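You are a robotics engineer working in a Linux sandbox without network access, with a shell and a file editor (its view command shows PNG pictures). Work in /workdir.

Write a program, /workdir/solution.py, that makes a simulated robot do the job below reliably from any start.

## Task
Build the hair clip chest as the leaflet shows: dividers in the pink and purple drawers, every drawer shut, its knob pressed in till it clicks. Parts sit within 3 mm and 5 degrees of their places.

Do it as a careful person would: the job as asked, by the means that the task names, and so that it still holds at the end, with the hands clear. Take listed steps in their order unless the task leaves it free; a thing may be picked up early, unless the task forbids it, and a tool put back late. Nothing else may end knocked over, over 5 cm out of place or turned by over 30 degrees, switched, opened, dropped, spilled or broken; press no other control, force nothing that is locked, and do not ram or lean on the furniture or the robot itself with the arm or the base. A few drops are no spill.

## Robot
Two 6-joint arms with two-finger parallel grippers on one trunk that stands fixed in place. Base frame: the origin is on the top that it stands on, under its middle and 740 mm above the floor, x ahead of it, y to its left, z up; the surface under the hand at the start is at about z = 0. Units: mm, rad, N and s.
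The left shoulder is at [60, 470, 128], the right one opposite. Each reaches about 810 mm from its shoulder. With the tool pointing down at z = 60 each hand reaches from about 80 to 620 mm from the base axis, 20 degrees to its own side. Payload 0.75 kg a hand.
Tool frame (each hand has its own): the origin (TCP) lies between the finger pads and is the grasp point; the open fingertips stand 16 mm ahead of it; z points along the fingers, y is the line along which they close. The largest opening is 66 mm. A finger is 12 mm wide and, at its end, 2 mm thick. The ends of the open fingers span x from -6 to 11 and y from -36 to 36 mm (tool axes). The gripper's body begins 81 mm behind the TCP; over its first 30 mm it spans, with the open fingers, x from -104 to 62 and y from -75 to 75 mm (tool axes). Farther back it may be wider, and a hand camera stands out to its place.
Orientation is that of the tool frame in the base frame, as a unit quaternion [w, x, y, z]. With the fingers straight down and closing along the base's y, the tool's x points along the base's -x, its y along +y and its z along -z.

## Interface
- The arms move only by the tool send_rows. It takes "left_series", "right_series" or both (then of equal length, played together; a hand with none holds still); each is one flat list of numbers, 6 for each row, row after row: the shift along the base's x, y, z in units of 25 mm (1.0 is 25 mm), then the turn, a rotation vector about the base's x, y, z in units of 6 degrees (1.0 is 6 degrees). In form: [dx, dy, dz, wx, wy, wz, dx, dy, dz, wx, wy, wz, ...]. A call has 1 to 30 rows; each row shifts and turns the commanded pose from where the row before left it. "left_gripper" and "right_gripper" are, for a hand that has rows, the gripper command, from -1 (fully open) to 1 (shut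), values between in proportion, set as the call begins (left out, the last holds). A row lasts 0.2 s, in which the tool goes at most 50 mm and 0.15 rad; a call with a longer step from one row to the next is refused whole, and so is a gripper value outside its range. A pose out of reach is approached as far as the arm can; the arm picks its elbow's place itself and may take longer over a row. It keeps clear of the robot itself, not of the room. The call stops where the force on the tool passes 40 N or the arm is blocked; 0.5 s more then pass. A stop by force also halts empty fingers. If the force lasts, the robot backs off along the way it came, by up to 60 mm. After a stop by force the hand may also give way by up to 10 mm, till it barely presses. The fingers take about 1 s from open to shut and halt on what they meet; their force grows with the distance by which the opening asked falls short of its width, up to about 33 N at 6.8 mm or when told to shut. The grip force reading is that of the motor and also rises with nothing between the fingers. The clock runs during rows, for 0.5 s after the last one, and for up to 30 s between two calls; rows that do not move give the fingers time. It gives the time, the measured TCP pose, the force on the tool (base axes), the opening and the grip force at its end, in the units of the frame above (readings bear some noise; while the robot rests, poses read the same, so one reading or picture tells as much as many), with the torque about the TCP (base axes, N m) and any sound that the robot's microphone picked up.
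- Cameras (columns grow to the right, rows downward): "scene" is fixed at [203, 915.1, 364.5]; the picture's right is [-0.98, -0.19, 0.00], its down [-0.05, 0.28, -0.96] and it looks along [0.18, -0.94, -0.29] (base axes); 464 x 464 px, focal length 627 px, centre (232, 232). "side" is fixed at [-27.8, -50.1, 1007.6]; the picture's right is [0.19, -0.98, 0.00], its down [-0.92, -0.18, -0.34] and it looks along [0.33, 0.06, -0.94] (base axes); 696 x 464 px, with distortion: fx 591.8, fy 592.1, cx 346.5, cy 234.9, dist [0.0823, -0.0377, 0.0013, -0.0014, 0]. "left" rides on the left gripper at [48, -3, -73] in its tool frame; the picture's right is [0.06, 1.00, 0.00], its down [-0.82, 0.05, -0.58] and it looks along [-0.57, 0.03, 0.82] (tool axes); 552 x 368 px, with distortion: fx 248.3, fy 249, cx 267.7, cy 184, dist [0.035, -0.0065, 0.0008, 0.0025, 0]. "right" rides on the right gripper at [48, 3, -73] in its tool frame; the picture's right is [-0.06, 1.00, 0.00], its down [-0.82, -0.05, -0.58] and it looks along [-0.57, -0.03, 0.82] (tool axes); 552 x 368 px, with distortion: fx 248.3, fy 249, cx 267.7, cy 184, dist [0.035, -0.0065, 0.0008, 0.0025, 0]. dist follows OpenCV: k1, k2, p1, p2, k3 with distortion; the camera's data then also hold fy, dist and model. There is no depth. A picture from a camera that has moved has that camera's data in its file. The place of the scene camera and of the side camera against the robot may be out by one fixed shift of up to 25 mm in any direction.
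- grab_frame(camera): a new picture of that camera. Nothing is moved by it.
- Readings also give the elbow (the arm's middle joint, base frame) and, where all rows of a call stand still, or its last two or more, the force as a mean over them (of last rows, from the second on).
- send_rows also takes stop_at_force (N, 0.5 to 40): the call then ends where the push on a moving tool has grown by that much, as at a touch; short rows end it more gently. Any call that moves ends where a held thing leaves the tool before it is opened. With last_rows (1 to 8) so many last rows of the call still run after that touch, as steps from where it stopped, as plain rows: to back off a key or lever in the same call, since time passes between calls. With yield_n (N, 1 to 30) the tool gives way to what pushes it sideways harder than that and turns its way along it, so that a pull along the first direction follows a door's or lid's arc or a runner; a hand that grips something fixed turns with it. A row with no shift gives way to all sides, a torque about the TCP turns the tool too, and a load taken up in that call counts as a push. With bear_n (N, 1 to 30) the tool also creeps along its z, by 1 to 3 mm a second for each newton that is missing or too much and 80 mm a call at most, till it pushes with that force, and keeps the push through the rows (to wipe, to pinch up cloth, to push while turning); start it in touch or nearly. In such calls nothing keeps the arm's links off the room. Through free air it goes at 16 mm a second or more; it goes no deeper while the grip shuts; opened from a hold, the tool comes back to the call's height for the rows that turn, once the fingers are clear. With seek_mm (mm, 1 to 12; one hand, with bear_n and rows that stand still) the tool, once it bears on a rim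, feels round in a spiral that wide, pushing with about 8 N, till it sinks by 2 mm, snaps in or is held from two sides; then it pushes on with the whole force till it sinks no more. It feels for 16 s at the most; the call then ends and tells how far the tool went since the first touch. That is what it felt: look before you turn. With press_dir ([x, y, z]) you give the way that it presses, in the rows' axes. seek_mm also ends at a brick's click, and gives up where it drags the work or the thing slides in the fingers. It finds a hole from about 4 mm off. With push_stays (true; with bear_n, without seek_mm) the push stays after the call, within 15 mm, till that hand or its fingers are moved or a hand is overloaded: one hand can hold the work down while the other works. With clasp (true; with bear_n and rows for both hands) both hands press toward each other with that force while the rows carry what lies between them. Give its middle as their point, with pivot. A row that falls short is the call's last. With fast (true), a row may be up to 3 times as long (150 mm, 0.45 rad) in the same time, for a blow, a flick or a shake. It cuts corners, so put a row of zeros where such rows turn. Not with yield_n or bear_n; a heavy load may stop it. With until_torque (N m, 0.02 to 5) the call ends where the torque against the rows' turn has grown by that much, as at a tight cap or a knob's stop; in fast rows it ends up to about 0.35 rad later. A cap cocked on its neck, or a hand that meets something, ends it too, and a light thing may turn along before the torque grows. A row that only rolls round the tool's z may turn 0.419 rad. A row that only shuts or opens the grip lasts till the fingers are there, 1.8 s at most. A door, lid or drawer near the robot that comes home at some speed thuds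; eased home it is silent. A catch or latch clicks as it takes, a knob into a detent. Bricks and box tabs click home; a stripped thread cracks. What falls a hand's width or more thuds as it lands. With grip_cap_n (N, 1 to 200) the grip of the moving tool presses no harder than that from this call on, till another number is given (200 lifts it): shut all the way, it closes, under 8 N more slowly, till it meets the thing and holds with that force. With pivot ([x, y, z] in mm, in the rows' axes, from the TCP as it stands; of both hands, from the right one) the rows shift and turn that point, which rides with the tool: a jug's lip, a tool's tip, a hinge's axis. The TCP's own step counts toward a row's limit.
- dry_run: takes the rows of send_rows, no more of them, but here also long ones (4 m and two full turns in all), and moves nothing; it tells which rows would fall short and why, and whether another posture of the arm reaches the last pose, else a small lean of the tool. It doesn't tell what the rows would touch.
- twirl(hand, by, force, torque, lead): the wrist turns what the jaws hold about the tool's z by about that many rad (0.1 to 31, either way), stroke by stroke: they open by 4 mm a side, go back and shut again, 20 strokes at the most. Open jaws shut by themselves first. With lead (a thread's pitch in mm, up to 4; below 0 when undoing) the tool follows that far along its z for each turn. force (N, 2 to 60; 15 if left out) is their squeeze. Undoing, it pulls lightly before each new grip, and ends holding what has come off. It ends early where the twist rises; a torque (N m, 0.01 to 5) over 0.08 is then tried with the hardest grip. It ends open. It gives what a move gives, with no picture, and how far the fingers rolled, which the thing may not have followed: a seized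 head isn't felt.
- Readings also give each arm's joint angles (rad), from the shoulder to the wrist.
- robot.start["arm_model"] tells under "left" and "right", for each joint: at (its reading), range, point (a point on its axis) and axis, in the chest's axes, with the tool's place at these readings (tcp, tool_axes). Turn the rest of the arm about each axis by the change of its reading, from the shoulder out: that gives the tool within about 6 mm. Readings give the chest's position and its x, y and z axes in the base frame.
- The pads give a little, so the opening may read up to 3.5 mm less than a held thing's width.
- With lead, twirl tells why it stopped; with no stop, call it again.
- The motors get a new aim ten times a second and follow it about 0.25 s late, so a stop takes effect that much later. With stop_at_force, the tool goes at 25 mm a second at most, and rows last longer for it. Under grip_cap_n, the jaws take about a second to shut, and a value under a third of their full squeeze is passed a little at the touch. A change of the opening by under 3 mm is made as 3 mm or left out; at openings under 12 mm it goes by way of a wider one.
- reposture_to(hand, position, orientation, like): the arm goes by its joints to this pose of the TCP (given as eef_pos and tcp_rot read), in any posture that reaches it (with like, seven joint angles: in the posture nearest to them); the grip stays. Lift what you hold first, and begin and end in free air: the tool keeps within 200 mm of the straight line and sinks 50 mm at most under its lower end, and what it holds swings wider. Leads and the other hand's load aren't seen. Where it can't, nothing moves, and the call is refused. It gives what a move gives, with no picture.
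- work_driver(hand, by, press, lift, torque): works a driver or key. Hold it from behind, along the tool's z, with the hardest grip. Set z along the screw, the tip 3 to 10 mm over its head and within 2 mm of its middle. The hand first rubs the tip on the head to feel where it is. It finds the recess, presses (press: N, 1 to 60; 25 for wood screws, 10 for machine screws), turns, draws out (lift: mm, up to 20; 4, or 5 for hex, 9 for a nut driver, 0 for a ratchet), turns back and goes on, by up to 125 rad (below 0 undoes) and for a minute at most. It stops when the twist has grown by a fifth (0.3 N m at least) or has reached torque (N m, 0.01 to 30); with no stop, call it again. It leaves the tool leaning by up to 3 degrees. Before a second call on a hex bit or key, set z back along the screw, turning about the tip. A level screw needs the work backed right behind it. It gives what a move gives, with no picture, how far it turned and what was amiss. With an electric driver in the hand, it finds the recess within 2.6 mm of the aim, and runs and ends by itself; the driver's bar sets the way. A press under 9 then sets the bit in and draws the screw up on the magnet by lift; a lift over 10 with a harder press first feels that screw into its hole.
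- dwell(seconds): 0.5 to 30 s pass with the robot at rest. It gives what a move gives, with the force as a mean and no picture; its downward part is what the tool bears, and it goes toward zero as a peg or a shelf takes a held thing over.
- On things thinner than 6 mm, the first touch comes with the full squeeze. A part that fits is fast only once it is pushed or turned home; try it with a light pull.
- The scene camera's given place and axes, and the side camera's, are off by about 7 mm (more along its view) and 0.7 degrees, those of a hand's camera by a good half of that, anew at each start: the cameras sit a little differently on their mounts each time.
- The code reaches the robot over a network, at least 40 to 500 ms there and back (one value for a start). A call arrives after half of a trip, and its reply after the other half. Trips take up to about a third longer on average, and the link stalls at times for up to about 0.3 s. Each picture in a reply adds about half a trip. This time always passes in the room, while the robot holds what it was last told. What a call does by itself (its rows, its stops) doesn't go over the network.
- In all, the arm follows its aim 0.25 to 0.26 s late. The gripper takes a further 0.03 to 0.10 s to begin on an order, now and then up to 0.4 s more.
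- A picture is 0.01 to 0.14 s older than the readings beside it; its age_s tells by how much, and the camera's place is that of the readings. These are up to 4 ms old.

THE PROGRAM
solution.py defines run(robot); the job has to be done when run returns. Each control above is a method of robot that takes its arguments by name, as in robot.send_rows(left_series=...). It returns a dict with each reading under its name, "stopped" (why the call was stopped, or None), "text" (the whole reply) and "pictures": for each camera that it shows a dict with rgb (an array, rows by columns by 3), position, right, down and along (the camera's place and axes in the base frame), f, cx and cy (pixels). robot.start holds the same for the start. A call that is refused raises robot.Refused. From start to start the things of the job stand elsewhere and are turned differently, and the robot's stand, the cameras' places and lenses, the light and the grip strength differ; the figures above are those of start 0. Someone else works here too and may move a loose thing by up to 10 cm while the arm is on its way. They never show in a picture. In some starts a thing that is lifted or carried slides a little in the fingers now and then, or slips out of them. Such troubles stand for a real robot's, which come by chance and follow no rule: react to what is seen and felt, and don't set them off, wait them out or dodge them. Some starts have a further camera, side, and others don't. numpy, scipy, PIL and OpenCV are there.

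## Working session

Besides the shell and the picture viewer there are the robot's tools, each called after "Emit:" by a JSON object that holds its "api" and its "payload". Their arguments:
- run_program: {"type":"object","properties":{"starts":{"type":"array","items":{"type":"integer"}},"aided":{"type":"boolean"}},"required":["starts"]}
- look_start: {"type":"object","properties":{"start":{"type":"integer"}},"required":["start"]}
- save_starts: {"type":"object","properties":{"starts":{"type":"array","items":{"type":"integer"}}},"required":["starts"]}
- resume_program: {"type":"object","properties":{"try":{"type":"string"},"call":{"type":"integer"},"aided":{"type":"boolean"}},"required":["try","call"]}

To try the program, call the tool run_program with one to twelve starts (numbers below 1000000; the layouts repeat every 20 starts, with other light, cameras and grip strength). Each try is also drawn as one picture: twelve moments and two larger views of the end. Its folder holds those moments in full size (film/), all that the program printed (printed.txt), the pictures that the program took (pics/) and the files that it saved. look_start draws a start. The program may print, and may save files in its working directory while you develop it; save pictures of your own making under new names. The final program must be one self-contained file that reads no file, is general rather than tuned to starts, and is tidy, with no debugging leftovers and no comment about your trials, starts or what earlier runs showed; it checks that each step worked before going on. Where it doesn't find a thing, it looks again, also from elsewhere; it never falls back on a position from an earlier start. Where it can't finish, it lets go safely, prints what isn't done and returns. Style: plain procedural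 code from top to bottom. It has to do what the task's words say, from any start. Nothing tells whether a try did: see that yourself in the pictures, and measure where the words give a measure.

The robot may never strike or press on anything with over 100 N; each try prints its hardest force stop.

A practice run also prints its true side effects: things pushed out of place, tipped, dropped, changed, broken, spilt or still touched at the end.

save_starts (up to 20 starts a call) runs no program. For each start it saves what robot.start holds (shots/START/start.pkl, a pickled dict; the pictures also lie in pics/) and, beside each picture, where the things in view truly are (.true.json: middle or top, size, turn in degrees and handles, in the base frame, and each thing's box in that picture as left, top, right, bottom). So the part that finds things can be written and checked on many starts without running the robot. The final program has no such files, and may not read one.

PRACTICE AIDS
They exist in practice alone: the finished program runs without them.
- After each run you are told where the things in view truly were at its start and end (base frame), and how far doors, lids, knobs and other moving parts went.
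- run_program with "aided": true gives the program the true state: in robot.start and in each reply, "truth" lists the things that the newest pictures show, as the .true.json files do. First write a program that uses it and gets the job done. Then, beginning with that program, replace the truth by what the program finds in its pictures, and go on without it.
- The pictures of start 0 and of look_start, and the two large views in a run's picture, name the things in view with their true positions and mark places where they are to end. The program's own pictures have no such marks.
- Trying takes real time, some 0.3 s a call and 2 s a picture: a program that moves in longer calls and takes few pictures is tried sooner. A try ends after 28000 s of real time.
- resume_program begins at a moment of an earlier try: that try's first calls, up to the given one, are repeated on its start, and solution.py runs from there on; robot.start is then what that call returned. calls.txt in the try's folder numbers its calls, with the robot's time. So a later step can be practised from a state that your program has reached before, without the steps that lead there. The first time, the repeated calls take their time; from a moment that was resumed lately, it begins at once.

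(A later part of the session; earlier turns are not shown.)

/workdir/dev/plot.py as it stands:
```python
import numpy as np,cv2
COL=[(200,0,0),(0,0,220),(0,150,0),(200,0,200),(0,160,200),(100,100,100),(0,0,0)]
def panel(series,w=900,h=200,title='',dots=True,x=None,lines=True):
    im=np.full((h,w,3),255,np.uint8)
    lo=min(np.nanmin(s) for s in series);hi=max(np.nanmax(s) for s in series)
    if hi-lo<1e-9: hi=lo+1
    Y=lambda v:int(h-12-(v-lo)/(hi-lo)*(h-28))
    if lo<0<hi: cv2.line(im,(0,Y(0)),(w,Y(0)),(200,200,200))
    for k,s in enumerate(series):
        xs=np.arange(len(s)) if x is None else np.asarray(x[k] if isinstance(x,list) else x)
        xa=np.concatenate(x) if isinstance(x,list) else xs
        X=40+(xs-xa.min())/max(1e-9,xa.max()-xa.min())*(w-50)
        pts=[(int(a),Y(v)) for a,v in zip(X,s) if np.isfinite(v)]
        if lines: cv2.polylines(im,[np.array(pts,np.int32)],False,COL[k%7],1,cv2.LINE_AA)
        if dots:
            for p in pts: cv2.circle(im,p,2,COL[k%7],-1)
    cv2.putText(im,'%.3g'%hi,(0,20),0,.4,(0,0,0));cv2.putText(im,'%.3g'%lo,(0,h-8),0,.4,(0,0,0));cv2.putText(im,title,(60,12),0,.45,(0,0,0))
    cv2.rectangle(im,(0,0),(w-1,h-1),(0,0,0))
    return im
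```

View /workdir/v/a.png

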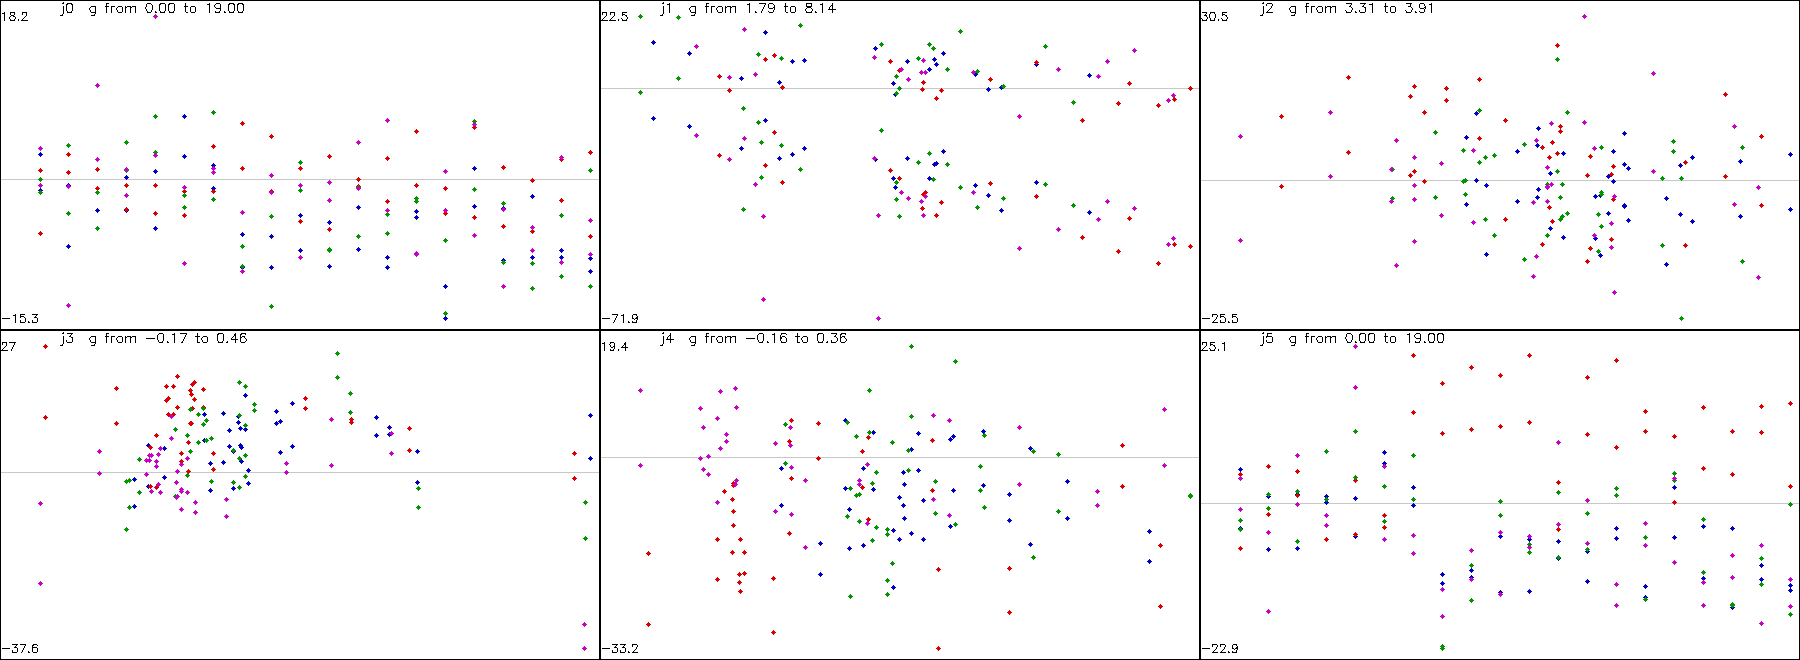

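```bash
cd /workdir; ls; ls dev v runs; wc -l dev/*.py; cat dev/v0.py
```

```text
all_truth.txt
dev
pics
runs
shots
solution.py
start0
v
dev:
__pycache__
cal1.pkl
cal1.py
cal2.py
fit1.pkl
fit1.py
fit2.pkl
fit2.py
fit2d.pkl
fit2t.pkl
fr1.py
fr2.py
fr3.py
fr4.py
fr5.py
fr6.py
plot.py
rect1.py
t.py
v0.py

runs:
002_start19
003_start19
004_start10
004_start19
005_start19
006_start11
006_start18
006_start5
007_start3
007_start7

v:
a.jpg
a.png
all_left.jpg
all_right.jpg
all_scene.jpg
all_side.jpg
e0.png
e1.png
e10.png
e11.png
e12.png
e13.png
e14.png
e15.png
e16.png
e17.png
e2.png
e3.png
e4.png
e5.png
e6.png
e7.png
e8.png
e9.png
   15 dev/cal1.py
   50 dev/cal2.py
   20 dev/fit1.py
   54 dev/fit2.py
   31 dev/fr1.py
   15 dev/fr2.py
   16 dev/fr3.py
   26 dev/fr4.py
   16 dev/fr5.py
   27 dev/fr6.py
   19 dev/plot.py
   36 dev/rect1.py
    7 dev/t.py
  135 dev/v0.py
  467 total
import numpy as np,cv2,pickle
from scipy.spatial.transform import Rotation as Rot
np.set_printoptions(precision=2,suppress=True,linewidth=200)
def rot(v): return cv2.Rodrigues(np.asarray(v,float))[0]
def logr(R): return Rot.from_matrix(R).as_rotvec()
def pose(p=(0,0,0),R=None):
    T=np.eye(4);T[:3,3]=p
    if R is not None:T[:3,:3]=R
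    return T
def Rz(d): return rot([0,0,np.radians(d)])
def Ry(d): return rot([0,np.radians(d),0])
def Rx(d): return rot([np.radians(d),0,0])
def inv(T): return pose(-T[:3,:3].T@T[:3,3],T[:3,:3].T)
def app(T,P): return np.asarray(P,float)@T[:3,:3].T+T[:3,3]
def quat(q): return Rot.from_quat([q[1],q[2],q[3],q[0]]).as_matrix()
def campose(p):
    R=np.array([p['right'],p['down'],p['along']]).T
    u,_,vt=np.linalg.svd(R);return pose(p['position'],u@vt)
def proj(p,X):
    x=X[...,0]/X[...,2];y=X[...,1]/X[...,2]
    k1,k2,p1,p2,k3=p.get('dist',[0]*5);r=x*x+y*y;g=1+r*(k1+r*(k2+r*k3))
    return np.stack([p['f']*(x*g+2*p1*x*y+p2*(r+2*x*x))+p['cx']-.5,p.get('fy',p['f'])*(y*g+p1*(r+2*y*y)+2*p2*x*y)+p['cy']-.5],-1)
def ray(p,uv):
    K=np.array([[p['f'],0,p['cx']-.5],[0,p.get('fy',p['f']),p['cy']-.5],[0,0,1]])
    n=cv2.undistortPoints(np.asarray(uv,float).reshape(-1,1,2),K,np.array(p.get('dist',[0.]*5),float)).reshape(-1,2)
    return np.c_[n,np.ones(len(n))]
def tier_boxes(d,z=0):
    H=d['H'];s=68-d['side'];b=50-d['back'];m=d['mid']/2
    return [(-68,68,-50,50,z,z+d['floor']),(-68,-s,-50,50,z,z+H),(s,68,-50,50,z,z+H),(-68,68,b,50,z,z+H),(-m,m,-50+d['midf'],50,z,z+H)]
def boxes(kind,d):
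    if kind=='tier': return tier_boxes(d)
    if kind=='base': return tier_boxes(d,d['pl'])+[(-78,78,-59+d['plo'],59+d['plo'],0,d['pl'])]
    if kind=='drawer':
        w=d['dw']/2;i=w-d['wall'];H=d['dh']
        return [(-w,w,-47,47,0,d['dfl']),(-w,-i,-47,47,0,H),(i,w,-47,47,0,H),(-w,w,47-d['dback'],47,0,H),(-w,w,-47,-47+d['dfront'],0,H)]
D0=dict(H=41,side=8,back=6,mid=6,floor=5,midf=0,pl=18,plo=0,dw=56,wall=3,dh=34,dfl=3,dback=3,dfront=7)
def inside(B,P):
    return ((P[:,None,:]>B[None,:,0::2])&(P[:,None,:]<B[None,:,1::2])).all(2).any(1)
def edges(B,step=3.):
    B=np.array(B,float);out=[]
    for bi,b in enumerate(B):
        for a in range(3):
            u,v=(a+1)%3,(a+2)%3
            L=b[2*a+1]-b[2*a];n=max(1,int(round(L/step)))
            for su in (0,1):
                for sv in (0,1):
                    for f in (np.arange(n)+.5)/n:
                        P=np.zeros(3);P[a]=b[2*a]+f*L;P[u]=b[2*u+su];P[v]=b[2*v+sv]
                        n1=np.eye(3)[u]*(2*su-1);n2=np.eye(3)[v]*(2*sv-1)
                        out.append(np.r_[P,np.eye(3)[a],n1,n2,bi,a,su,sv,f])
    E=np.array(out);P,n1,n2=E[:,:3],E[:,6:9],E[:,9:12]
    k=~inside(B,P+.2*(n1-n2))&~inside(B,P+.2*(n2-n1))&~inside(B,P+.2*(n1+n2))
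    return E[k]
def repoint(E,B):
    B=np.array(B,float);bi,a,su,sv=E[:,12:16].astype(int).T;f=E[:,16];u=(a+1)%3;v=(a+2)%3
    P=np.zeros((len(E),3));i=np.arange(len(E))
    P[i,a]=B[bi,2*a]*(1-f)+B[bi,2*a+1]*f;P[i,u]=B[bi,2*u+su];P[i,v]=B[bi,2*v+sv]
    return P
def hidden(B,eye,P):
    B=np.array(B,float);d=P-eye;d=np.where(np.abs(d)<1e-9,1e-9,d)
    t1=(B[None,:,0::2]+.15-eye)/d[:,None];t2=(B[None,:,1::2]-.15-eye)/d[:,None]
    a=np.minimum(t1,t2).max(2);b=np.maximum(t1,t2).min(2)
    return ((a<b)&(a<1)&(b>0)).any(1)
def samp(im,uv):
    s=uv.shape[:-1]
    m=uv.reshape(s[0],-1,2).astype(np.float32)
    return cv2.remap(im,m,None,cv2.INTER_CUBIC,borderMode=cv2.BORDER_REPLICATE).reshape(s+(-1,))
def prep(p):
    im=p['rgb'].astype(np.float32);L=np.log(cv2.GaussianBlur(im,(0,0),.7)+12)
    return L,cv2.GaussianBlur(im,(0,0),.7)
def fmask(p,thr=None):
    g=cv2.GaussianBlur(p['rgb'].max(2),(0,0),1.5);h,w=g.shape
    m=np.zeros((h,w),np.uint8)
    for poly in ([(0,130),(180,125),(200,135),(200,175),(120,368),(0,368)],[(552,140),(360,140),(340,145),(340,180),(410,368),(552,368)]): cv2.fillPoly(m,[np.array(poly)],1)
    return m>0
def measure(p,im,T,E,B,R,mask):
    eye=inv(T)[:3,3];P=E[:,:3];X=app(T,P)
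    uv=proj(p,X);h,w=mask.shape
    k=(X[:,2]>15)&(uv[:,0]>4)&(uv[:,0]<w-5)&(uv[:,1]>4)&(uv[:,1]<h-5)&(np.hypot(X[:,0],X[:,1])<1.6*X[:,2])
    k[k]&=~mask[uv[k,1].astype(int),uv[k,0].astype(int)]
    k[k]&=~hidden(B,eye,P[k])
    idx=np.flatnonzero(k);uv=uv[k]
    t=proj(p,app(T,P[k]+.5*E[k,3:6]))-uv;t/=np.linalg.norm(t,axis=1,keepdims=True)+1e-9;n=np.c_[-t[:,1],t[:,0]]
    ds=np.arange(-R-1,R+1.01,.5)
    pr=sum(samp(im,uv[:,None]+n[:,None]*ds[None,:,None]+t[:,None]*o) for o in(-1.5,0,1.5))/3
    g=np.linalg.norm(pr[:,2:]-pr[:,:-2],axis=2);ds=ds[1:-1]
    mx=(g[:,1:-1]>=g[:,2:])&(g[:,1:-1]>g[:,:-2])
    sc=np.where(mx,np.minimum(g[:,1:-1],10)*np.exp(-.5*(ds[1:-1]/(R*.7))**2),0)
    j=sc.argmax(1)+1;i=np.arange(len(j))
    a,b,c=g[i,j-1],g[i,j],g[i,j+1]
    d=ds[j]+.25*(a-c)/np.minimum(a-2*b+c,-1e-6)
    ok=(sc.max(1)>0)&(b>1.5)
    return idx[ok],(uv+n*d[:,None])[ok],n[ok],np.minimum(b[ok]/6,1)
def step(T,x): return T@pose(x[:3],rot(x[3:]))
def fit(p,T,E,B,Rs=(8,6,4,3,2,1.5,1.5),mask=None):
    L,im=prep(p);mask=fmask(p) if mask is None else mask
    for R in Rs:
        idx,m,n,w=measure(p,im,T,E,B,R,mask)
        if len(idx)<20: return None
        for it in range(4):
            f=lambda T:((proj(p,app(T,E[idx,:3]))-m)*n).sum(1)
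            r=f(T);J=np.array([(f(step(T,e*1e-4))-r)/1e-4 for e in np.eye(6)]).T
            W=w/(1+(r/(R*.25))**2)
            T=step(T,-np.linalg.solve(J.T@(J*W[:,None])+np.diag([.01]*3+[300]*3),J.T@(W*r)))
    return T,(idx,m,n,w),r
def search(p,T,E,B,rng=30):
    L,im=prep(p);mask=fmask(p);best=[]
    gx=cv2.Sobel(im,-1,1,0)/8;gy=cv2.Sobel(im,-1,0,1)/8;G=[]
    for a in np.arange(8)*np.pi/8:
        g=np.linalg.norm(gx*np.cos(a)+gy*np.sin(a),axis=2)-np.linalg.norm(gy*np.cos(a)-gx*np.sin(a),axis=2)
        g=np.clip(g-.4,0,3);g[mask]=.5
        G.append(np.pad(cv2.GaussianBlur(g.astype(np.float32),(0,0),1.5),rng+1,constant_values=.5))
    for s in (.92,.96,1,1.04,1.08):
      for yaw in(-4,-2,0,2,4):
        T1=T@pose(R=Rz(yaw));T1[:3,3]*=s
        X=app(T1,E[:,:3]);uv=proj(p,X);h,w=mask.shape
        k=(X[:,2]>15)&(uv[:,0]>0)&(uv[:,0]<w-1)&(uv[:,1]>0)&(uv[:,1]<h-1)&(np.hypot(X[:,0],X[:,1])<1.6*X[:,2])
        k&=~hidden(B,inv(T1)[:3,3],E[:,:3])
        t=proj(p,app(T1,E[:,:3]+.5*E[:,3:6]))-uv
        b=np.round(np.arctan2(t[:,0],-t[:,1])/np.pi*8).astype(int)%8
        S=np.zeros((2*rng+1,)*2,np.float32)
        for (u,v),bb in zip(np.round(uv[k]).astype(int),b[k]): S+=G[bb][v+1:v+2*rng+2,u+1:u+2*rng+2]
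        if k.sum()<30: continue
        S/=k.sum();dv,du=np.array(np.unravel_index(S.argmax(),S.shape))-rng
        c=uv[k].mean(0);r0,r1=ray(p,[c,c+[du,dv]]);r0/=np.linalg.norm(r0);r1/=np.linalg.norm(r1)
        best.append((S.max(),pose(R=rot(np.cross(r0,r1)))@T1))
    best.sort(key=lambda a:-a[0]);return [b[1] for b in best[:4]]
def bright(a):
    a=a.astype(float); return np.clip(255*(a/np.percentile(a,99.5))**0.8,0,255).astype(np.uint8)
def draw(p,items,k=2):
    im=cv2.resize(bright(p['rgb'][:,:,::-1]),None,fx=k,fy=k,interpolation=cv2.INTER_CUBIC)
    for uv,col in items:
        for u in uv:
            if np.abs(u).max()<5000: cv2.circle(im,tuple(np.round(((u+.5)*k-.5)*8).astype(int)),8,col,-1,cv2.LINE_AA,3)
    return im
```

```bash
cd /workdir; cat dev/fr1.py; cat dev/fr6.py; cat dev/cal2.py; cat solution.py
```

```text
import numpy as np,pickle,sys
from scipy.spatial.transform import Rotation as Rot
np.set_printoptions(precision=2,suppress=True,linewidth=200)
def quat(q): return Rot.from_quat([q[1],q[2],q[3],q[0]]).as_matrix()
J=[0,1,3,4,5,6]
def fk(m,q):
    R=np.eye(3);t=np.zeros(3);ax=[];pt=[]
    for k,j in enumerate(J):
        a=np.array(m['axis'][j]);a=a/np.linalg.norm(a);p=np.array(m['point'][j])
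        ax.append(R@a);pt.append(R@p+t)
        Rj=Rot.from_rotvec(a*(q[k]-m['at'][j])).as_matrix()
        t=R@(p-Rj@p)+t;R=R@Rj
    P=R@np.array(m['tcp'])+t
    Jm=np.array([np.r_[np.cross(a,P-p),a] for a,p in zip(ax,pt)]).T
    return P+[0,0,128],R@np.array(m['tool_axes']).T,Jm
if __name__=='__main__':
  for run in ['004_start19','004_start10']:
    M,L=pickle.load(open(f'runs/{run}/log.pkl','rb'))
    for h in ['left','right']:
        print(run,h); E=[]
        qp=None
        for i,(cmd,r,st) in enumerate(L):
            q=np.array(r[h+'_joint angles'])[J]
            P,R,Jm=fk(M[h],q)
            p=np.array(r[h+'_eef_pos']);Rr=quat(r[h+'_tcp_rot'])
            E.append(np.r_[P-p,np.degrees(Rot.from_matrix(R@Rr.T).as_rotvec())])
            e=np.r_[cmd[h][0]-p,Rot.from_matrix(cmd[h][1]@Rr.T).as_rotvec()]
            dq=np.linalg.solve(Jm,e)*1000
            if i<26 and (run,h) in (('004_start19','left'),('004_start10','right')): print(i,st,'e',e[:3],'lag',dq.round(0),'moved',None if qp is None else ((q-qp)*1000).round(0), np.array(r[h+'_ft_force']))
            qp=q
        print('fk err',np.mean(E,0),np.std(E,0))
from v0 import *
from fr1 import fk,J
from plot import *
import sys
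src=open('dev/cal2.py').read();exec(src[src.index('def grav'):src.index('for run in AM')])
def fuse(m,r,h):
    q=np.array(r[h+'_joint angles'])[J];P,R,Jm=fk(m,q)
    e=np.r_[np.array(r[h+'_eef_pos'])-P,logr(quat(r[h+'_tcp_rot'])@R.T)];w=np.array([1/.13]*3+[1/.0008]*3)
    A=np.vstack([Jm*w[:,None],np.eye(6)/.0006]);return q+np.linalg.lstsq(A,np.r_[e*w,np.zeros(6)],rcond=None)[0]
G=[[] for j in range(6)];U=[[] for j in range(6)]
for run in sys.argv[1:]:
    M,L=pickle.load(open(f'runs/{run}/log.pkl','rb'))
    for h in ('left','right'):
        lag=[];dp=np.zeros(3);dR=np.eye(3);bad=[];g=[]
        for Q,r,hold in L:
            P,R,_=fk(M[h],Q[h]);q=fuse(M[h],r,h);Pm,Rm,Jm=fk(M[h],q)
            if r['stopped']: dp=Pm-P;dR=R.T@Rm
            lag.append(np.linalg.solve(Jm,np.r_[P+dp-Pm,logr(R@dR@Rm.T)]));bad.append(bool(r['stopped']));g.append(grav(M[h],q))
        ok=~np.array(bad).reshape(-1,5).any(1)
        lag=np.array(lag).reshape(-1,5,6)[ok]*1e3;g=np.array(g)[::5][ok]
        c=(lag[:,2]+lag[:,3])/2;hw=(lag[:,2]-lag[:,3])/2
        print(run,h,'c',c.mean(0),c.std(0),'h',hw.mean(0),hw.std(0),'settle',(lag[:,4]-lag[:,3]).mean(0))
        for j in range(6):
            x=g[:,j] if j not in(0,5) else np.arange(len(g))
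            G[j]+=[x];U[j]+=[(lag[:,2,j],lag[:,3,j])]
ims=[panel([np.r_[u[0],u[1]] for u in U[j]],x=[np.r_[x,x] for x in G[j]],lines=False,h=330,w=600,title='j%d  g from %.2f to %.2f'%(j,np.concatenate(G[j]).min(),np.concatenate(G[j]).max())) for j in range(6)]
cv2.imwrite('v/a.png',np.vstack([np.hstack(ims[:3]),np.hstack(ims[3:])]))
from v0 import *
from fr1 import fk,J
from scipy.optimize import least_squares
obs,AM=pickle.load(open('dev/cal1.pkl','rb'))
def grav(m,q):
    P,R,Jm=fk(m,q); ax=Jm[3:].T
    # points on axes
    Rr=np.eye(3);t=np.zeros(3);pts=[]
    for k,j in enumerate(J):
        a=np.array(m['axis'][j]);a=a/np.linalg.norm(a);p=np.array(m['point'][j]);pts.append(Rr@p+t+[0,0,128])
        Rj=rot(a*(q[k]-m['at'][j]));t=Rr@(p-Rj@p)+t;Rr=Rr@Rj
    ms=[(1,.79,(pts[1]+2*pts[2])/3),(2,.32,(pts[2]+pts[3])/2),(3,.41,(pts[3]+pts[4])/2),(4,.12,(pts[4]+pts[5])/2),(5,.7,P+R@[-10,0,-110])]
    return np.array([sum(mm*9.81*np.cross(c-pts[j],[0,0,-1])@ax[j] for k,mm,c in ms if k>=j) for j in range(6)])/1000
for run in AM:
  for h in ('left','right'):
    O=[o for o in obs if o[0]==run and o[1]==h];m=AM[run][h]
    pre=[]
    for o in O:
        r=o[6];q=np.array(r[h+'_joint angles'])[J];P,R,Jm=fk(m,q)
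        Tt=pose(r[h+'_eef_pos'],quat(r[h+'_tcp_rot']))
        pre.append((q,Jm,Tt,inv(Tt)@o[8],grav(m,q),np.sign(q-np.array(o[7][h+'_joint angles'])[J])))
    print(run,h,len(O),'mount',np.mean([p[3][:3,3] for p in pre],0),np.std([p[3][:3,3] for p in pre],0))
    def res(x,raw=False):
        out=[]
        for o,(q,Jm,Tt,M,g,sg) in zip(O,pre):
            dq=x[:6]+x[12:18]*g+x[18:24]*sg+x[30:36]*np.tanh(g/.05)
            e=Jm@dq
            T=pose(Tt[:3,3]+e[:3],rot(e[3:])@Tt[:3,:3])@M@pose(x[6:9],rot(x[9:12]))
            Tp=inv(T)@step(o[4],x[24:30]);D=inv(o[3])@Tp
            v=np.r_[D[:3,3],logr(D[:3,:3])]
            C=np.linalg.inv(o[5])*1.0+np.diag([.2]*3+[.001]*3)**2
            out.append(v*[1,1,1,57.3,57.3,57.3] if raw else np.linalg.cholesky(np.linalg.inv(C)).T@v)
        return np.array(out)
    line=[]
    for name,on,src in (('off+cam',(0,1),0),('off+cam(tcp)',(0,1),1),('+base',(0,1,4),0),('+grav',(0,1,2,4),0),('+dir',(0,1,2,3,4),0),('+play',(0,1,2,3,4,5),0)):
        Mm=pose(np.mean([p[3][:3,3] for p in pre],0),Rot.from_matrix([p[3][:3,:3] for p in pre]).mean().as_matrix())
        keep=list(pre)
        if src: pre[:]=[p[:3]+(Mm,)+p[4:] for p in pre]
        sig=np.concatenate([[.05]*6,[4]*3+[.01]*3,[.01]*6,[.01]*6,[10]*3+[.03]*3,[.01]*6])
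        for k in range(6):
            if k not in on: sig[6*k:6*k+6]=1e-6
        if 4 not in on: sig[24:30]=[.4,.4,.2,1e-6,1e-6,.006]
        z=np.zeros(36);r0=res(z*sig).ravel();Jz=np.array([(res(e*1e-3*sig).ravel()-r0)/1e-3 for e in np.eye(36)]).T
        for it in range(8):
            r=res(z*sig);w=np.repeat(1/(1+(r**2).mean(1)/(4 if it>2 else 1e4)),6)
            z-=np.linalg.solve(Jz.T@(Jz*w[:,None])+np.eye(36),Jz.T@(w*r.ravel())+z)
        x=z*sig;r=res(x,True)
        print('  ',name,'chi',np.median(np.abs(res(x))).round(2),'rms',1.48*np.median(np.abs(r),0))
        if name=='+play': print('     off',x[:6]*1e3,'cam',x[6:9],x[9:12]*1e3,'base',x[24:27],x[27:30]*1e3,'\n     grav',x[12:18]*1e3,'dir',x[18:24]*1e3,'play',x[30:36]*1e3)
        pre[:]=keep
import sys; sys.path.insert(0,'/workdir/dev')
from v0 import *
from fr1 import fk,J
DOWN=np.diag([-1.,1,-1])
def run(robot):
    s=robot.start;M=s['arm_model'];log=[];cmd={};Q={}
    def ik(h,p,R,q):
        q=q.copy()
        for i in range(30):
            P,Rq,Jm=fk(M[h],q);d=np.linalg.solve(Jm,np.r_[p-P,logr(R@Rq.T)]);q+=d*min(1,.3/np.abs(d).max())
        return q if np.abs(d).max()<1e-5 else None
    def rep(h,p,R):
        q=Rot.from_matrix(R).as_quat()
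        r=robot.reposture_to(hand=h,position=list(map(float,p)),orientation=[q[3],q[0],q[1],q[2]],like=s[h+'_joint angles'])
        cmd[h]=(np.array(p,float),R);Q[h]=ik(h,np.array(p,float),R,np.array(r[h+'_joint angles'])[J])
    def go(T,hold,n=None):
        kw={}
        if n is None: n=int(max(1,max(np.abs(T[h]-Q[h]).max() for h in T)/.06+1))
        n=min(n,26)
        for h in T:
            rows=[]
            for k in range(1,n+1):
                P,R,_=fk(M[h],Q[h]+(T[h]-Q[h])*k/n);p0,R0=cmd[h]
                rows+=list((P-p0)/25)+list(np.degrees(logr(R@R0.T))/6);cmd[h]=(P,R)
            kw[h+'_series']=rows+[0]*6*hold;Q[h]=T[h]
        r=robot.send_rows(**kw)
        if [v for k,v in r.items() if 'reach' in k] or r['stopped']: print(r['stopped'],[v for k,v in r.items() if 'reach' in k])
        log.append((dict(Q),r,hold))
    rep('left',[250,300,220],DOWN);rep('right',[250,-300,220],DOWN)
    rng=np.random.default_rng(1)
    for k in range(22):
        T={}
        for h,sg in (('left',1),('right',-1)):
            q=None
            while q is None or np.abs(q-Q[h]).max()>1.4 or q[2]<.15:
                q=ik(h,np.array([rng.uniform(150,440),sg*rng.uniform(130,400),rng.uniform(120,200)]),Rz(sg*rng.uniform(-90,10))@Ry(-rng.uniform(-10,50)*(k%2))@DOWN,Q[h])
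            T[h]=q
        A=np.array([.02,.05,.03,.03,.03,.03])*[1,1,1,1,1,1]
        go(T,0)
        go({h:T[h]-A for h in T},1,2)
        go({h:T[h]+A for h in T},1,2)
        go({h:T[h]-A for h in T},1,2)
        go({h:T[h]-A for h in T},3,1)
    pickle.dump((M,log),open('log.pkl','wb'))
```

View /workdir/start0/pics/000_side.png

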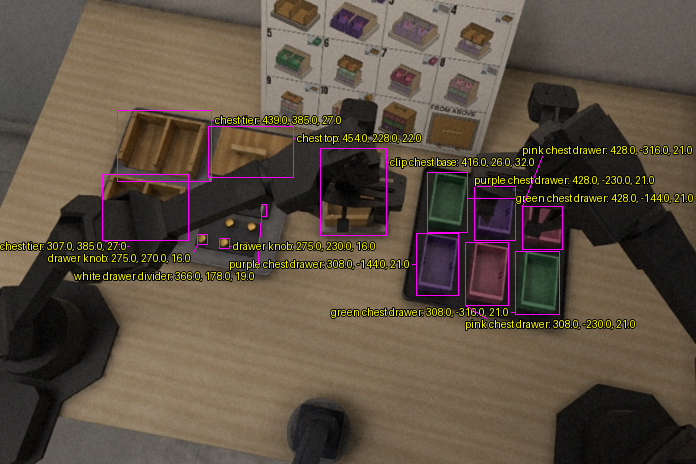

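View /workdir/start0/pics/000_scene.png

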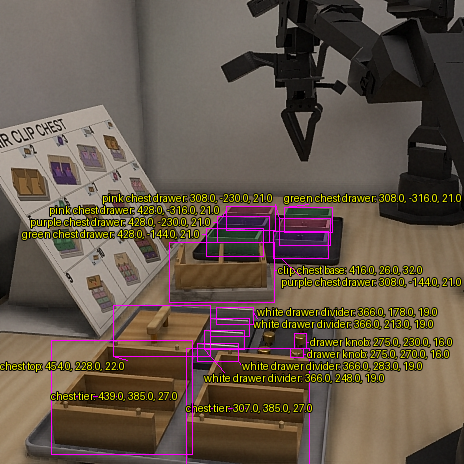

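```bash
cd /workdir; head -60 all_truth.txt; grep -i "base" all_truth.txt; cat shots/0/pics/*side.true.json | head -60; python3 -c "
import pickle
s=pickle.load(open('shots/0/start.pkl','rb'))
print(s.keys()); print(s['arm_model']); print(s['text'][:3000])"
```

```text
===== 0 ['scene', 'right', 'left', 'side'] [289.9, 13.1, 222.7] [290.5, -203.3, 319.0] [0.0, 0.0, 128.0] [60.0, 470.0, 0.0]
   chest tier [307.0, 385.0, 27.0] [136.0, 100.0, 45.0] -90.0 0 [4.0, 49.0] {}
   chest tier [439.0, 385.0, 27.0] [136.0, 100.0, 45.0] -90.0 0 [4.0, 49.0] {}
   chest top [454.0, 228.0, 22.0] [136.0, 100.0, 36.0] -90.0 0 [4.0, 40.0] {}
   clip chest base [416.0, 26.0, 32.0] [156.0, 118.0, 63.0] 11.0 0 [0.0, 63.0] {}
   drawer knob [275.0, 230.0, 16.0] [15.0, 15.0, 20.0] 90.0 0 [6.0, 26.0] {}
   drawer knob [275.0, 270.0, 16.0] [15.0, 15.0, 20.0] 90.0 0 [6.0, 26.0] {}
   green chest drawer [308.0, -316.0, 21.0] [56.0, 34.0, 94.0] -90.0 90 [4.0, 38.0] {}
   green chest drawer [428.0, -144.0, 21.0] [56.0, 34.0, 94.0] -90.0 90 [4.0, 38.0] {}
   pink chest drawer [308.0, -230.0, 21.0] [56.0, 34.0, 94.0] -90.0 90 [4.0, 38.0] {}
   pink chest drawer [428.0, -316.0, 21.0] [56.0, 34.0, 94.0] -90.0 90 [4.0, 38.0] {}
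   purple chest drawer [308.0, -144.0, 21.0] [56.0, 34.0, 94.0] -90.0 90 [4.0, 38.0] {}
   purple chest drawer [428.0, -230.0, 21.0] [56.0, 34.0, 94.0] -90.0 90 [4.0, 38.0] {}
   white drawer divider [366.0, 178.0, 19.0] [49.0, 3.0, 28.0] 0.0 0 [5.0, 33.0] {}
   white drawer divider [366.0, 213.0, 19.0] [49.0, 3.0, 28.0] 0.0 0 [5.0, 33.0] {}
   white drawer divider [366.0, 248.0, 19.0] [49.0, 3.0, 28.0] 0.0 0 [5.0, 33.0] {}
   white drawer divider [366.0, 283.0, 19.0] [49.0, 3.0, 28.0] 0.0 0 [5.0, 33.0] {}
===== 1 ['scene', 'right', 'left', 'side'] [290.3, 11.4, 222.0] [314.2, -276.4, 265.1] [0.1, 0.0, 127.8] [60.0, 470.0, 0.0]
   chest tier [307.0, 385.0, 27.0] [136.0, 100.0, 45.0] -90.0 0 [4.0, 49.0] {}
   chest tier [439.0, 385.0, 27.0] [136.0, 100.0, 45.0] -90.0 0 [4.0, 49.0] {}
   chest top [454.0, 228.0, 22.0] [136.0, 100.0, 36.0] -90.0 0 [4.0, 40.0] {}
   clip chest base [383.0, 27.0, 32.0] [156.0, 118.0, 63.0] -76.0 0 [0.0, 63.0] {}
   drawer knob [275.0, 230.0, 16.0] [15.0, 15.0, 20.0] 90.0 0 [6.0, 26.0] {}
   drawer knob [275.0, 270.0, 16.0] [15.0, 15.0, 20.0] 90.0 0 [6.0, 26.0] {}
   green chest drawer [312.0, -315.0, 21.0] [56.0, 34.0, 94.0] -89.0 90 [4.0, 38.0] {}
   green chest drawer [429.0, -141.0, 21.0] [56.0, 34.0, 94.0] -89.0 90 [4.0, 38.0] {}
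   pink chest drawer [311.0, -229.0, 21.0] [56.0, 34.0, 94.0] -89.0 90 [4.0, 38.0] {}
   pink chest drawer [432.0, -313.0, 21.0] [56.0, 34.0, 94.0] -89.0 90 [4.0, 38.0] {}
   purple chest drawer [309.0, -143.0, 21.0] [56.0, 34.0, 94.0] -89.0 90 [4.0, 38.0] {}
   purple chest drawer [431.0, -227.0, 21.0] [56.0, 34.0, 94.0] -89.0 90 [4.0, 38.0] {}
   white drawer divider [366.0, 178.0, 19.0] [49.0, 3.0, 28.0] 0.0 0 [5.0, 33.0] {}
   white drawer divider [366.0, 213.0, 19.0] [49.0, 3.0, 28.0] 0.0 0 [5.0, 33.0] {}
   white drawer divider [366.0, 248.0, 19.0] [49.0, 3.0, 28.0] 0.0 0 [5.0, 33.0] {}
   white drawer divider [366.0, 283.0, 19.0] [49.0, 3.0, 28.0] 0.0 0 [5.0, 33.0] {}
===== 2 ['scene', 'right', 'left', 'side'] [289.8, 5.0, 222.7] [390.5, -278.2, 225.8] [0.1, -0.1, 128.0] [60.0, 470.0, 0.0]
   chest tier [307.0, 385.0, 27.0] [136.0, 100.0, 45.0] -90.0 0 [4.0, 49.0] {}
   chest tier [439.0, 385.0, 27.0] [136.0, 100.0, 45.0] -90.0 0 [4.0, 49.0] {}
   chest top [454.0, 228.0, 22.0] [136.0, 100.0, 36.0] -90.0 0 [4.0, 40.0] {}
   clip chest base [370.0, 22.0, 32.0] [156.0, 118.0, 63.0] -113.0 0 [0.0, 63.0] {}
   drawer knob [275.0, 230.0, 16.0] [15.0, 15.0, 20.0] 90.0 0 [6.0, 26.0] {}
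   drawer knob [275.0, 270.0, 16.0] [15.0, 15.0, 20.0] 90.0 0 [6.0, 26.0] {}
   green chest drawer [319.0, -324.0, 21.0] [56.0, 34.0, 94.0] -90.0 90 [4.0, 38.0] {}
   green chest drawer [439.0, -152.0, 21.0] [56.0, 34.0, 94.0] -90.0 90 [4.0, 38.0] {}
   pink chest drawer [319.0, -238.0, 21.0] [56.0, 34.0, 94.0] -90.0 90 [4.0, 38.0] {}
   pink chest drawer [439.0, -324.0, 21.0] [56.0, 34.0, 94.0] -90.0 90 [4.0, 38.0] {}
   purple chest drawer [319.0, -152.0, 21.0] [56.0, 34.0, 94.0] -90.0 90 [4.0, 38.0] {}
   purple chest drawer [439.0, -238.0, 21.0] [56.0, 34.0, 94.0] -90.0 90 [4.0, 38.0] {}
   white drawer divider [366.0, 178.0, 19.0] [49.0, 3.0, 28.0] 0.0 0 [5.0, 33.0] {}
   white drawer divider [366.0, 213.0, 19.0] [49.0, 3.0, 28.0] 0.0 0 [5.0, 33.0] {}
   white drawer divider [366.0, 248.0, 19.0] [49.0, 3.0, 28.0] 0.0 0 [5.0, 33.0] {}
   white drawer divider [366.0, 283.0, 19.0] [49.0, 3.0, 28.0] 0.0 0 [5.0, 33.0] {}
===== 3 ['scene', 'right', 'left', 'side'] [350.6, 50.5, 221.9] [353.7, -274.0, 224.6] [0.0, -0.1, 127.9] [60.0, 470.0, 0.0]
   chest tier [307.0, 385.0, 27.0] [136.0, 100.0, 45.0] -90.0 0 [4.0, 49.0] {}
   chest tier [439.0, 385.0, 27.0] [136.0, 100.0, 45.0] -90.0 0 [4.0, 49.0] {}
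   chest top [454.0, 228.0, 22.0] [136.0, 100.0, 36.0] -90.0 0 [4.0, 40.0] {}
   clip chest base [403.0, 19.0, 32.0] [156.0, 118.0, 63.0] -83.0 0 [0.0, 63.0] {}
   drawer knob [275.0, 230.0, 16.0] [15.0, 15.0, 20.0] 90.0 0 [6.0, 26.0] {}
   drawer knob [275.0, 270.0, 16.0] [15.0, 15.0, 20.0] 90.0 0 [6.0, 26.0] {}
   green chest drawer [299.0, -315.0, 21.0] [56.0, 34.0, 94.0] -95.0 90 [4.0, 38.0] {}
   green chest drawer [434.0, -154.0, 21.0] [56.0, 34.0, 94.0] -95.0 90 [4.0, 38.0] {}
   clip chest base [416.0, 26.0, 32.0] [156.0, 118.0, 63.0] 11.0 0 [0.0, 63.0] {}
   clip chest base [383.0, 27.0, 32.0] [156.0, 118.0, 63.0] -76.0 0 [0.0, 63.0] {}
   clip chest base [370.0, 22.0, 32.0] [156.0, 118.0, 63.0] -113.0 0 [0.0, 63.0] {}
   clip chest base [403.0, 19.0, 32.0] [156.0, 118.0, 63.0] -83.0 0 [0.0, 63.0] {}
   clip chest base [401.0, 36.0, 32.0] [156.0, 118.0, 63.0] -166.0 0 [0.0, 63.0] {}
   clip chest base [362.0, 29.0, 32.0] [156.0, 118.0, 63.0] -142.0 0 [0.0, 63.0] {}
   clip chest base [395.0, 9.0, 32.0] [156.0, 118.0, 63.0] -95.0 0 [0.0, 63.0] {}
   clip chest base [382.0, 32.0, 32.0] [156.0, 118.0, 63.0] -167.0 0 [0.0, 63.0] {}
   clip chest base [419.0, 45.0, 32.0] [156.0, 118.0, 63.0] -6.0 0 [0.0, 63.0] {}
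   clip chest base [368.0, 22.0, 32.0] [156.0, 118.0, 63.0] 36.0 0 [0.0, 63.0] {}
   clip chest base [390.0, -69.0, 32.0] [156.0, 118.0, 63.0] -167.0 0 [0.0, 63.0] {}
   clip chest base [338.0, 28.0, 32.0] [156.0, 118.0, 63.0] -96.0 0 [0.0, 63.0] {}
   clip chest base [410.0, 35.0, 32.0] [156.0, 118.0, 63.0] -172.0 0 [0.0, 63.0] {}
   clip chest base [372.0, 16.0, 32.0] [156.0, 118.0, 63.0] 148.0 0 [0.0, 63.0] {}
   clip chest base [371.0, 3.0, 32.0] [156.0, 118.0, 63.0] 179.0 0 [0.0, 63.0] {}
   clip chest base [375.0, 14.0, 32.0] [156.0, 118.0, 63.0] -23.0 0 [0.0, 63.0] {}
   clip chest base [407.0, 51.0, 32.0] [156.0, 118.0, 63.0] -2.0 0 [0.0, 63.0] {}
   clip chest base [402.0, -74.0, 32.0] [156.0, 118.0, 63.0] -100.0 0 [0.0, 63.0] {}
   clip chest base [360.0, 8.0, 32.0] [156.0, 118.0, 63.0] -154.0 0 [0.0, 63.0] {}
   clip chest base [398.0, 28.0, 32.0] [156.0, 118.0, 63.0] -96.0 0 [0.0, 63.0] {}
{"time_s": 0.0, "things": [{"name": "clip chest base", "centre": [416.0, 26.0, 32.0], "size": [156.0, 118.0, 63.0], "yaw": 11.0, "tilt": 0, "foot_top_z": [0.0, 63.0], "box": [320, 148, 386, 235]}, {"name": "chest tier", "centre": [307.0, 385.0, 27.0], "size": [136.0, 100.0, 45.0], "yaw": -90.0, "tilt": 0, "foot_top_z": [4.0, 49.0], "box": [102, 174, 188, 240]}, {"name": "chest tier", "centre": [439.0, 385.0, 27.0], "size": [136.0, 100.0, 45.0], "yaw": -90.0, "tilt": 0, "foot_top_z": [4.0, 49.0], "box": [117, 110, 211, 181]}, {"name": "chest top", "centre": [454.0, 228.0, 22.0], "size": [136.0, 100.0, 36.0], "yaw": -90.0, "tilt": 0, "foot_top_z": [4.0, 40.0], "box": [208, 126, 293, 177]}, {"name": "purple chest drawer", "centre": [428.0, -230.0, 21.0], "size": [56.0, 34.0, 94.0], "yaw": -90.0, "tilt": 90, "foot_top_z": [4.0, 38.0], "box": [474, 186, 515, 240]}, {"name": "white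 drawer divider", "centre": [366.0, 283.0, 19.0], "size": [49.0, 3.0, 28.0], "yaw": 0.0, "tilt": 0, "foot_top_z": [5.0, 33.0]}, {"name": "purple chest drawer", "centre": [308.0, -144.0, 21.0], "size": [56.0, 34.0, 94.0], "yaw": -90.0, "tilt": 90, "foot_top_z": [4.0, 38.0], "box": [416, 233, 458, 295]}, {"name": "white drawer divider", "centre": [366.0, 248.0, 19.0], "size": [49.0, 3.0, 28.0], "yaw": 0.0, "tilt": 0, "foot_top_z": [5.0, 33.0]}, {"name": "green chest drawer", "centre": [308.0, -316.0, 21.0], "size": [56.0, 34.0, 94.0], "yaw": -90.0, "tilt": 90, "foot_top_z": [4.0, 38.0], "box": [515, 251, 559, 314]}, {"name": "green chest drawer", "centre": [428.0, -144.0, 21.0], "size": [56.0, 34.0, 94.0], "yaw": -90.0, "tilt": 90, "foot_top_z": [4.0, 38.0], "box": [427, 172, 467, 232]}, {"name": "pink chest drawer", "centre": [308.0, -230.0, 21.0], "size": [56.0, 34.0, 94.0], "yaw": -90.0, "tilt": 90, "foot_top_z": [4.0, 38.0], "box": [465, 242, 508, 305]}, {"name": "white drawer divider", "centre": [366.0, 213.0, 19.0], "size": [49.0, 3.0, 28.0], "yaw": 0.0, "tilt": 0, "foot_top_z": [5.0, 33.0]}, {"name": "pink chest drawer", "centre": [428.0, -316.0, 21.0], "size": [56.0, 34.0, 94.0], "yaw": -90.0, "tilt": 90, "foot_top_z": [4.0, 38.0], "box": [522, 206, 562, 249]}, {"name": "white drawer divider", "centre": [366.0, 178.0, 19.0], "size": [49.0, 3.0, 28.0], "yaw": 0.0, "tilt": 0, "foot_top_z": [5.0, 33.0], "box": [261, 204, 266, 216]}, {"name": "drawer knob", "centre": [275.0, 270.0, 16.0], "size": [15.0, 15.0, 20.0], "yaw": 90.0, "tilt": 0, "foot_top_z": [6.0, 26.0], "box": [197, 234, 207, 244]}, {"name": "drawer knob", "centre": [275.0, 230.0, 16.0], "size": [15.0, 15.0, 20.0], "yaw": 90.0, "tilt": 0, "foot_top_z": [6.0, 26.0], "box": [219, 238, 229, 248]}]}dict_keys(['stopped',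 'text', 't', 'left_eef_pos', 'left_tcp_rot', 'left_ft_force', 'left_wrist_torque', 'left_width', 'left_grasp_force', 'left_joint angles', 'left_elbow', 'right_eef_pos', 'right_tcp_rot', 'right_ft_force', 'right_wrist_torque', 'right_width', 'right_grasp_force', 'right_joint angles', 'right_elbow', 'chest position', 'chest axes', 'pictures', 'arm_model'])
{'left': {'at': [1.10479, 0.65136, 0.0, 0.60807, 0.00017, 1.89787, 1.10322], 'range': [[-3.05433, 3.05433], [-1.81514, 1.22173], [0.0, 0.0], [0.03491, 3.10669], [-3.05433, 3.05433], [-1.8326, 2.19911], [-3.05433, 3.05433]], 'point': [[60.0, 470.0, -48.0], [60.0, 470.0, 0.0], [60.0, 470.0, 0.0], [163.0, 265.2, 202.5], [248.6, 95.1, 263.8], [291.3, 10.1, 294.4], [290.6, 11.5, 189.7]], 'axis': [[0.0, 0.0, -1.0], [0.8933, 0.4494, 0.0], [0.0, 0.0, 0.0], [0.8933, 0.4494, 0.0], [-0.4278, 0.8504, -0.3064], [0.8934, 0.4493, -0.0002], [0.0073, -0.0139, 0.9999]], 'slides': [False, False, False, False, False, False, False], 'tcp': [290.0, 12.9, 94.7], 'tool_axes': [[-1.0, 0.0007, 0.0065], [0.0008, 0.9999, 0.0139], [-0.0065, 0.0139, -0.9999]]}, 'right': {'at': [0.85818, 0.03299, 0.0, 1.22313, 0.0, 1.8963, 0.85696], 'range': [[-3.05433, 3.05433], [-1.81514, 1.22173], [0.0, 0.0], [0.03491, 3.10669], [-3.05433, 3.05433], [-1.8326, 2.19911], [-3.05433, 3.05433]], 'point': [[60.0, -470.0, -48.0], [60.0, -470.0, 0.0], [60.0, -470.0, 0.0], [105.4, -417.5, 297.9], [229.7, -273.6, 359.8], [291.9, -201.6, 390.7], [291.1, -202.5, 286.0]], 'axis': [[0.0, 0.0, 1.0], [-0.7567, 0.6538, 0.0], [0.0, 0.0, 0.0], [-0.7567, 0.6538, 0.0], [0.6217, 0.7196, 0.3094], [-0.7567, 0.6537, 0.0001], [-0.0072, -0.0082, -0.9999]], 'slides': [False, False, False, False, False, False, False], 'tcp': [290.5, -203.2, 191.0], 'tool_axes': [[-1.0, -0.0005, 0.0064], [-0.0005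, 1.0, -0.0082], [-0.0064, -0.0082, -0.9999]]}}
t: 0.0
left_eef_pos: [289.9, 13.1, 222.7]
left_tcp_rot: [-0.003, 0.0, 1.0, 0.007]
left_ft_force: [-0.1, 0.0, -0.5]
left_wrist_torque: [-0.01, 0.02, 0.02]
left_width: 66.0
left_grasp_force: 0.1
left_joint angles: [1.105, 0.651, 0.0, 0.607, 0.0, 1.897, 1.103]
left_elbow: [162.8, 264.9, 330.0]
right_eef_pos: [290.5, -203.3, 319.0]
right_tcp_rot: [-0.004, 0.0, 1.0, -0.004]
right_ft_force: [-0.6, 0.0, -0.7]
right_wrist_torque: [0.0, 0.0, 0.02]
right_width: 66.0
right_grasp_force: 0.1
right_joint angles: [0.859, 0.033, 0.0, 1.223, 0.0, 1.895, 0.857]
right_elbow: [105.1, -416.8, 426.0]
chest position: [0.0, 0.0, 128.0]
chest axes: [[1.0, 0.0, 0.0], [0.0, 1.0, 0.0], [0.0, 0.0, 1.0]]
```

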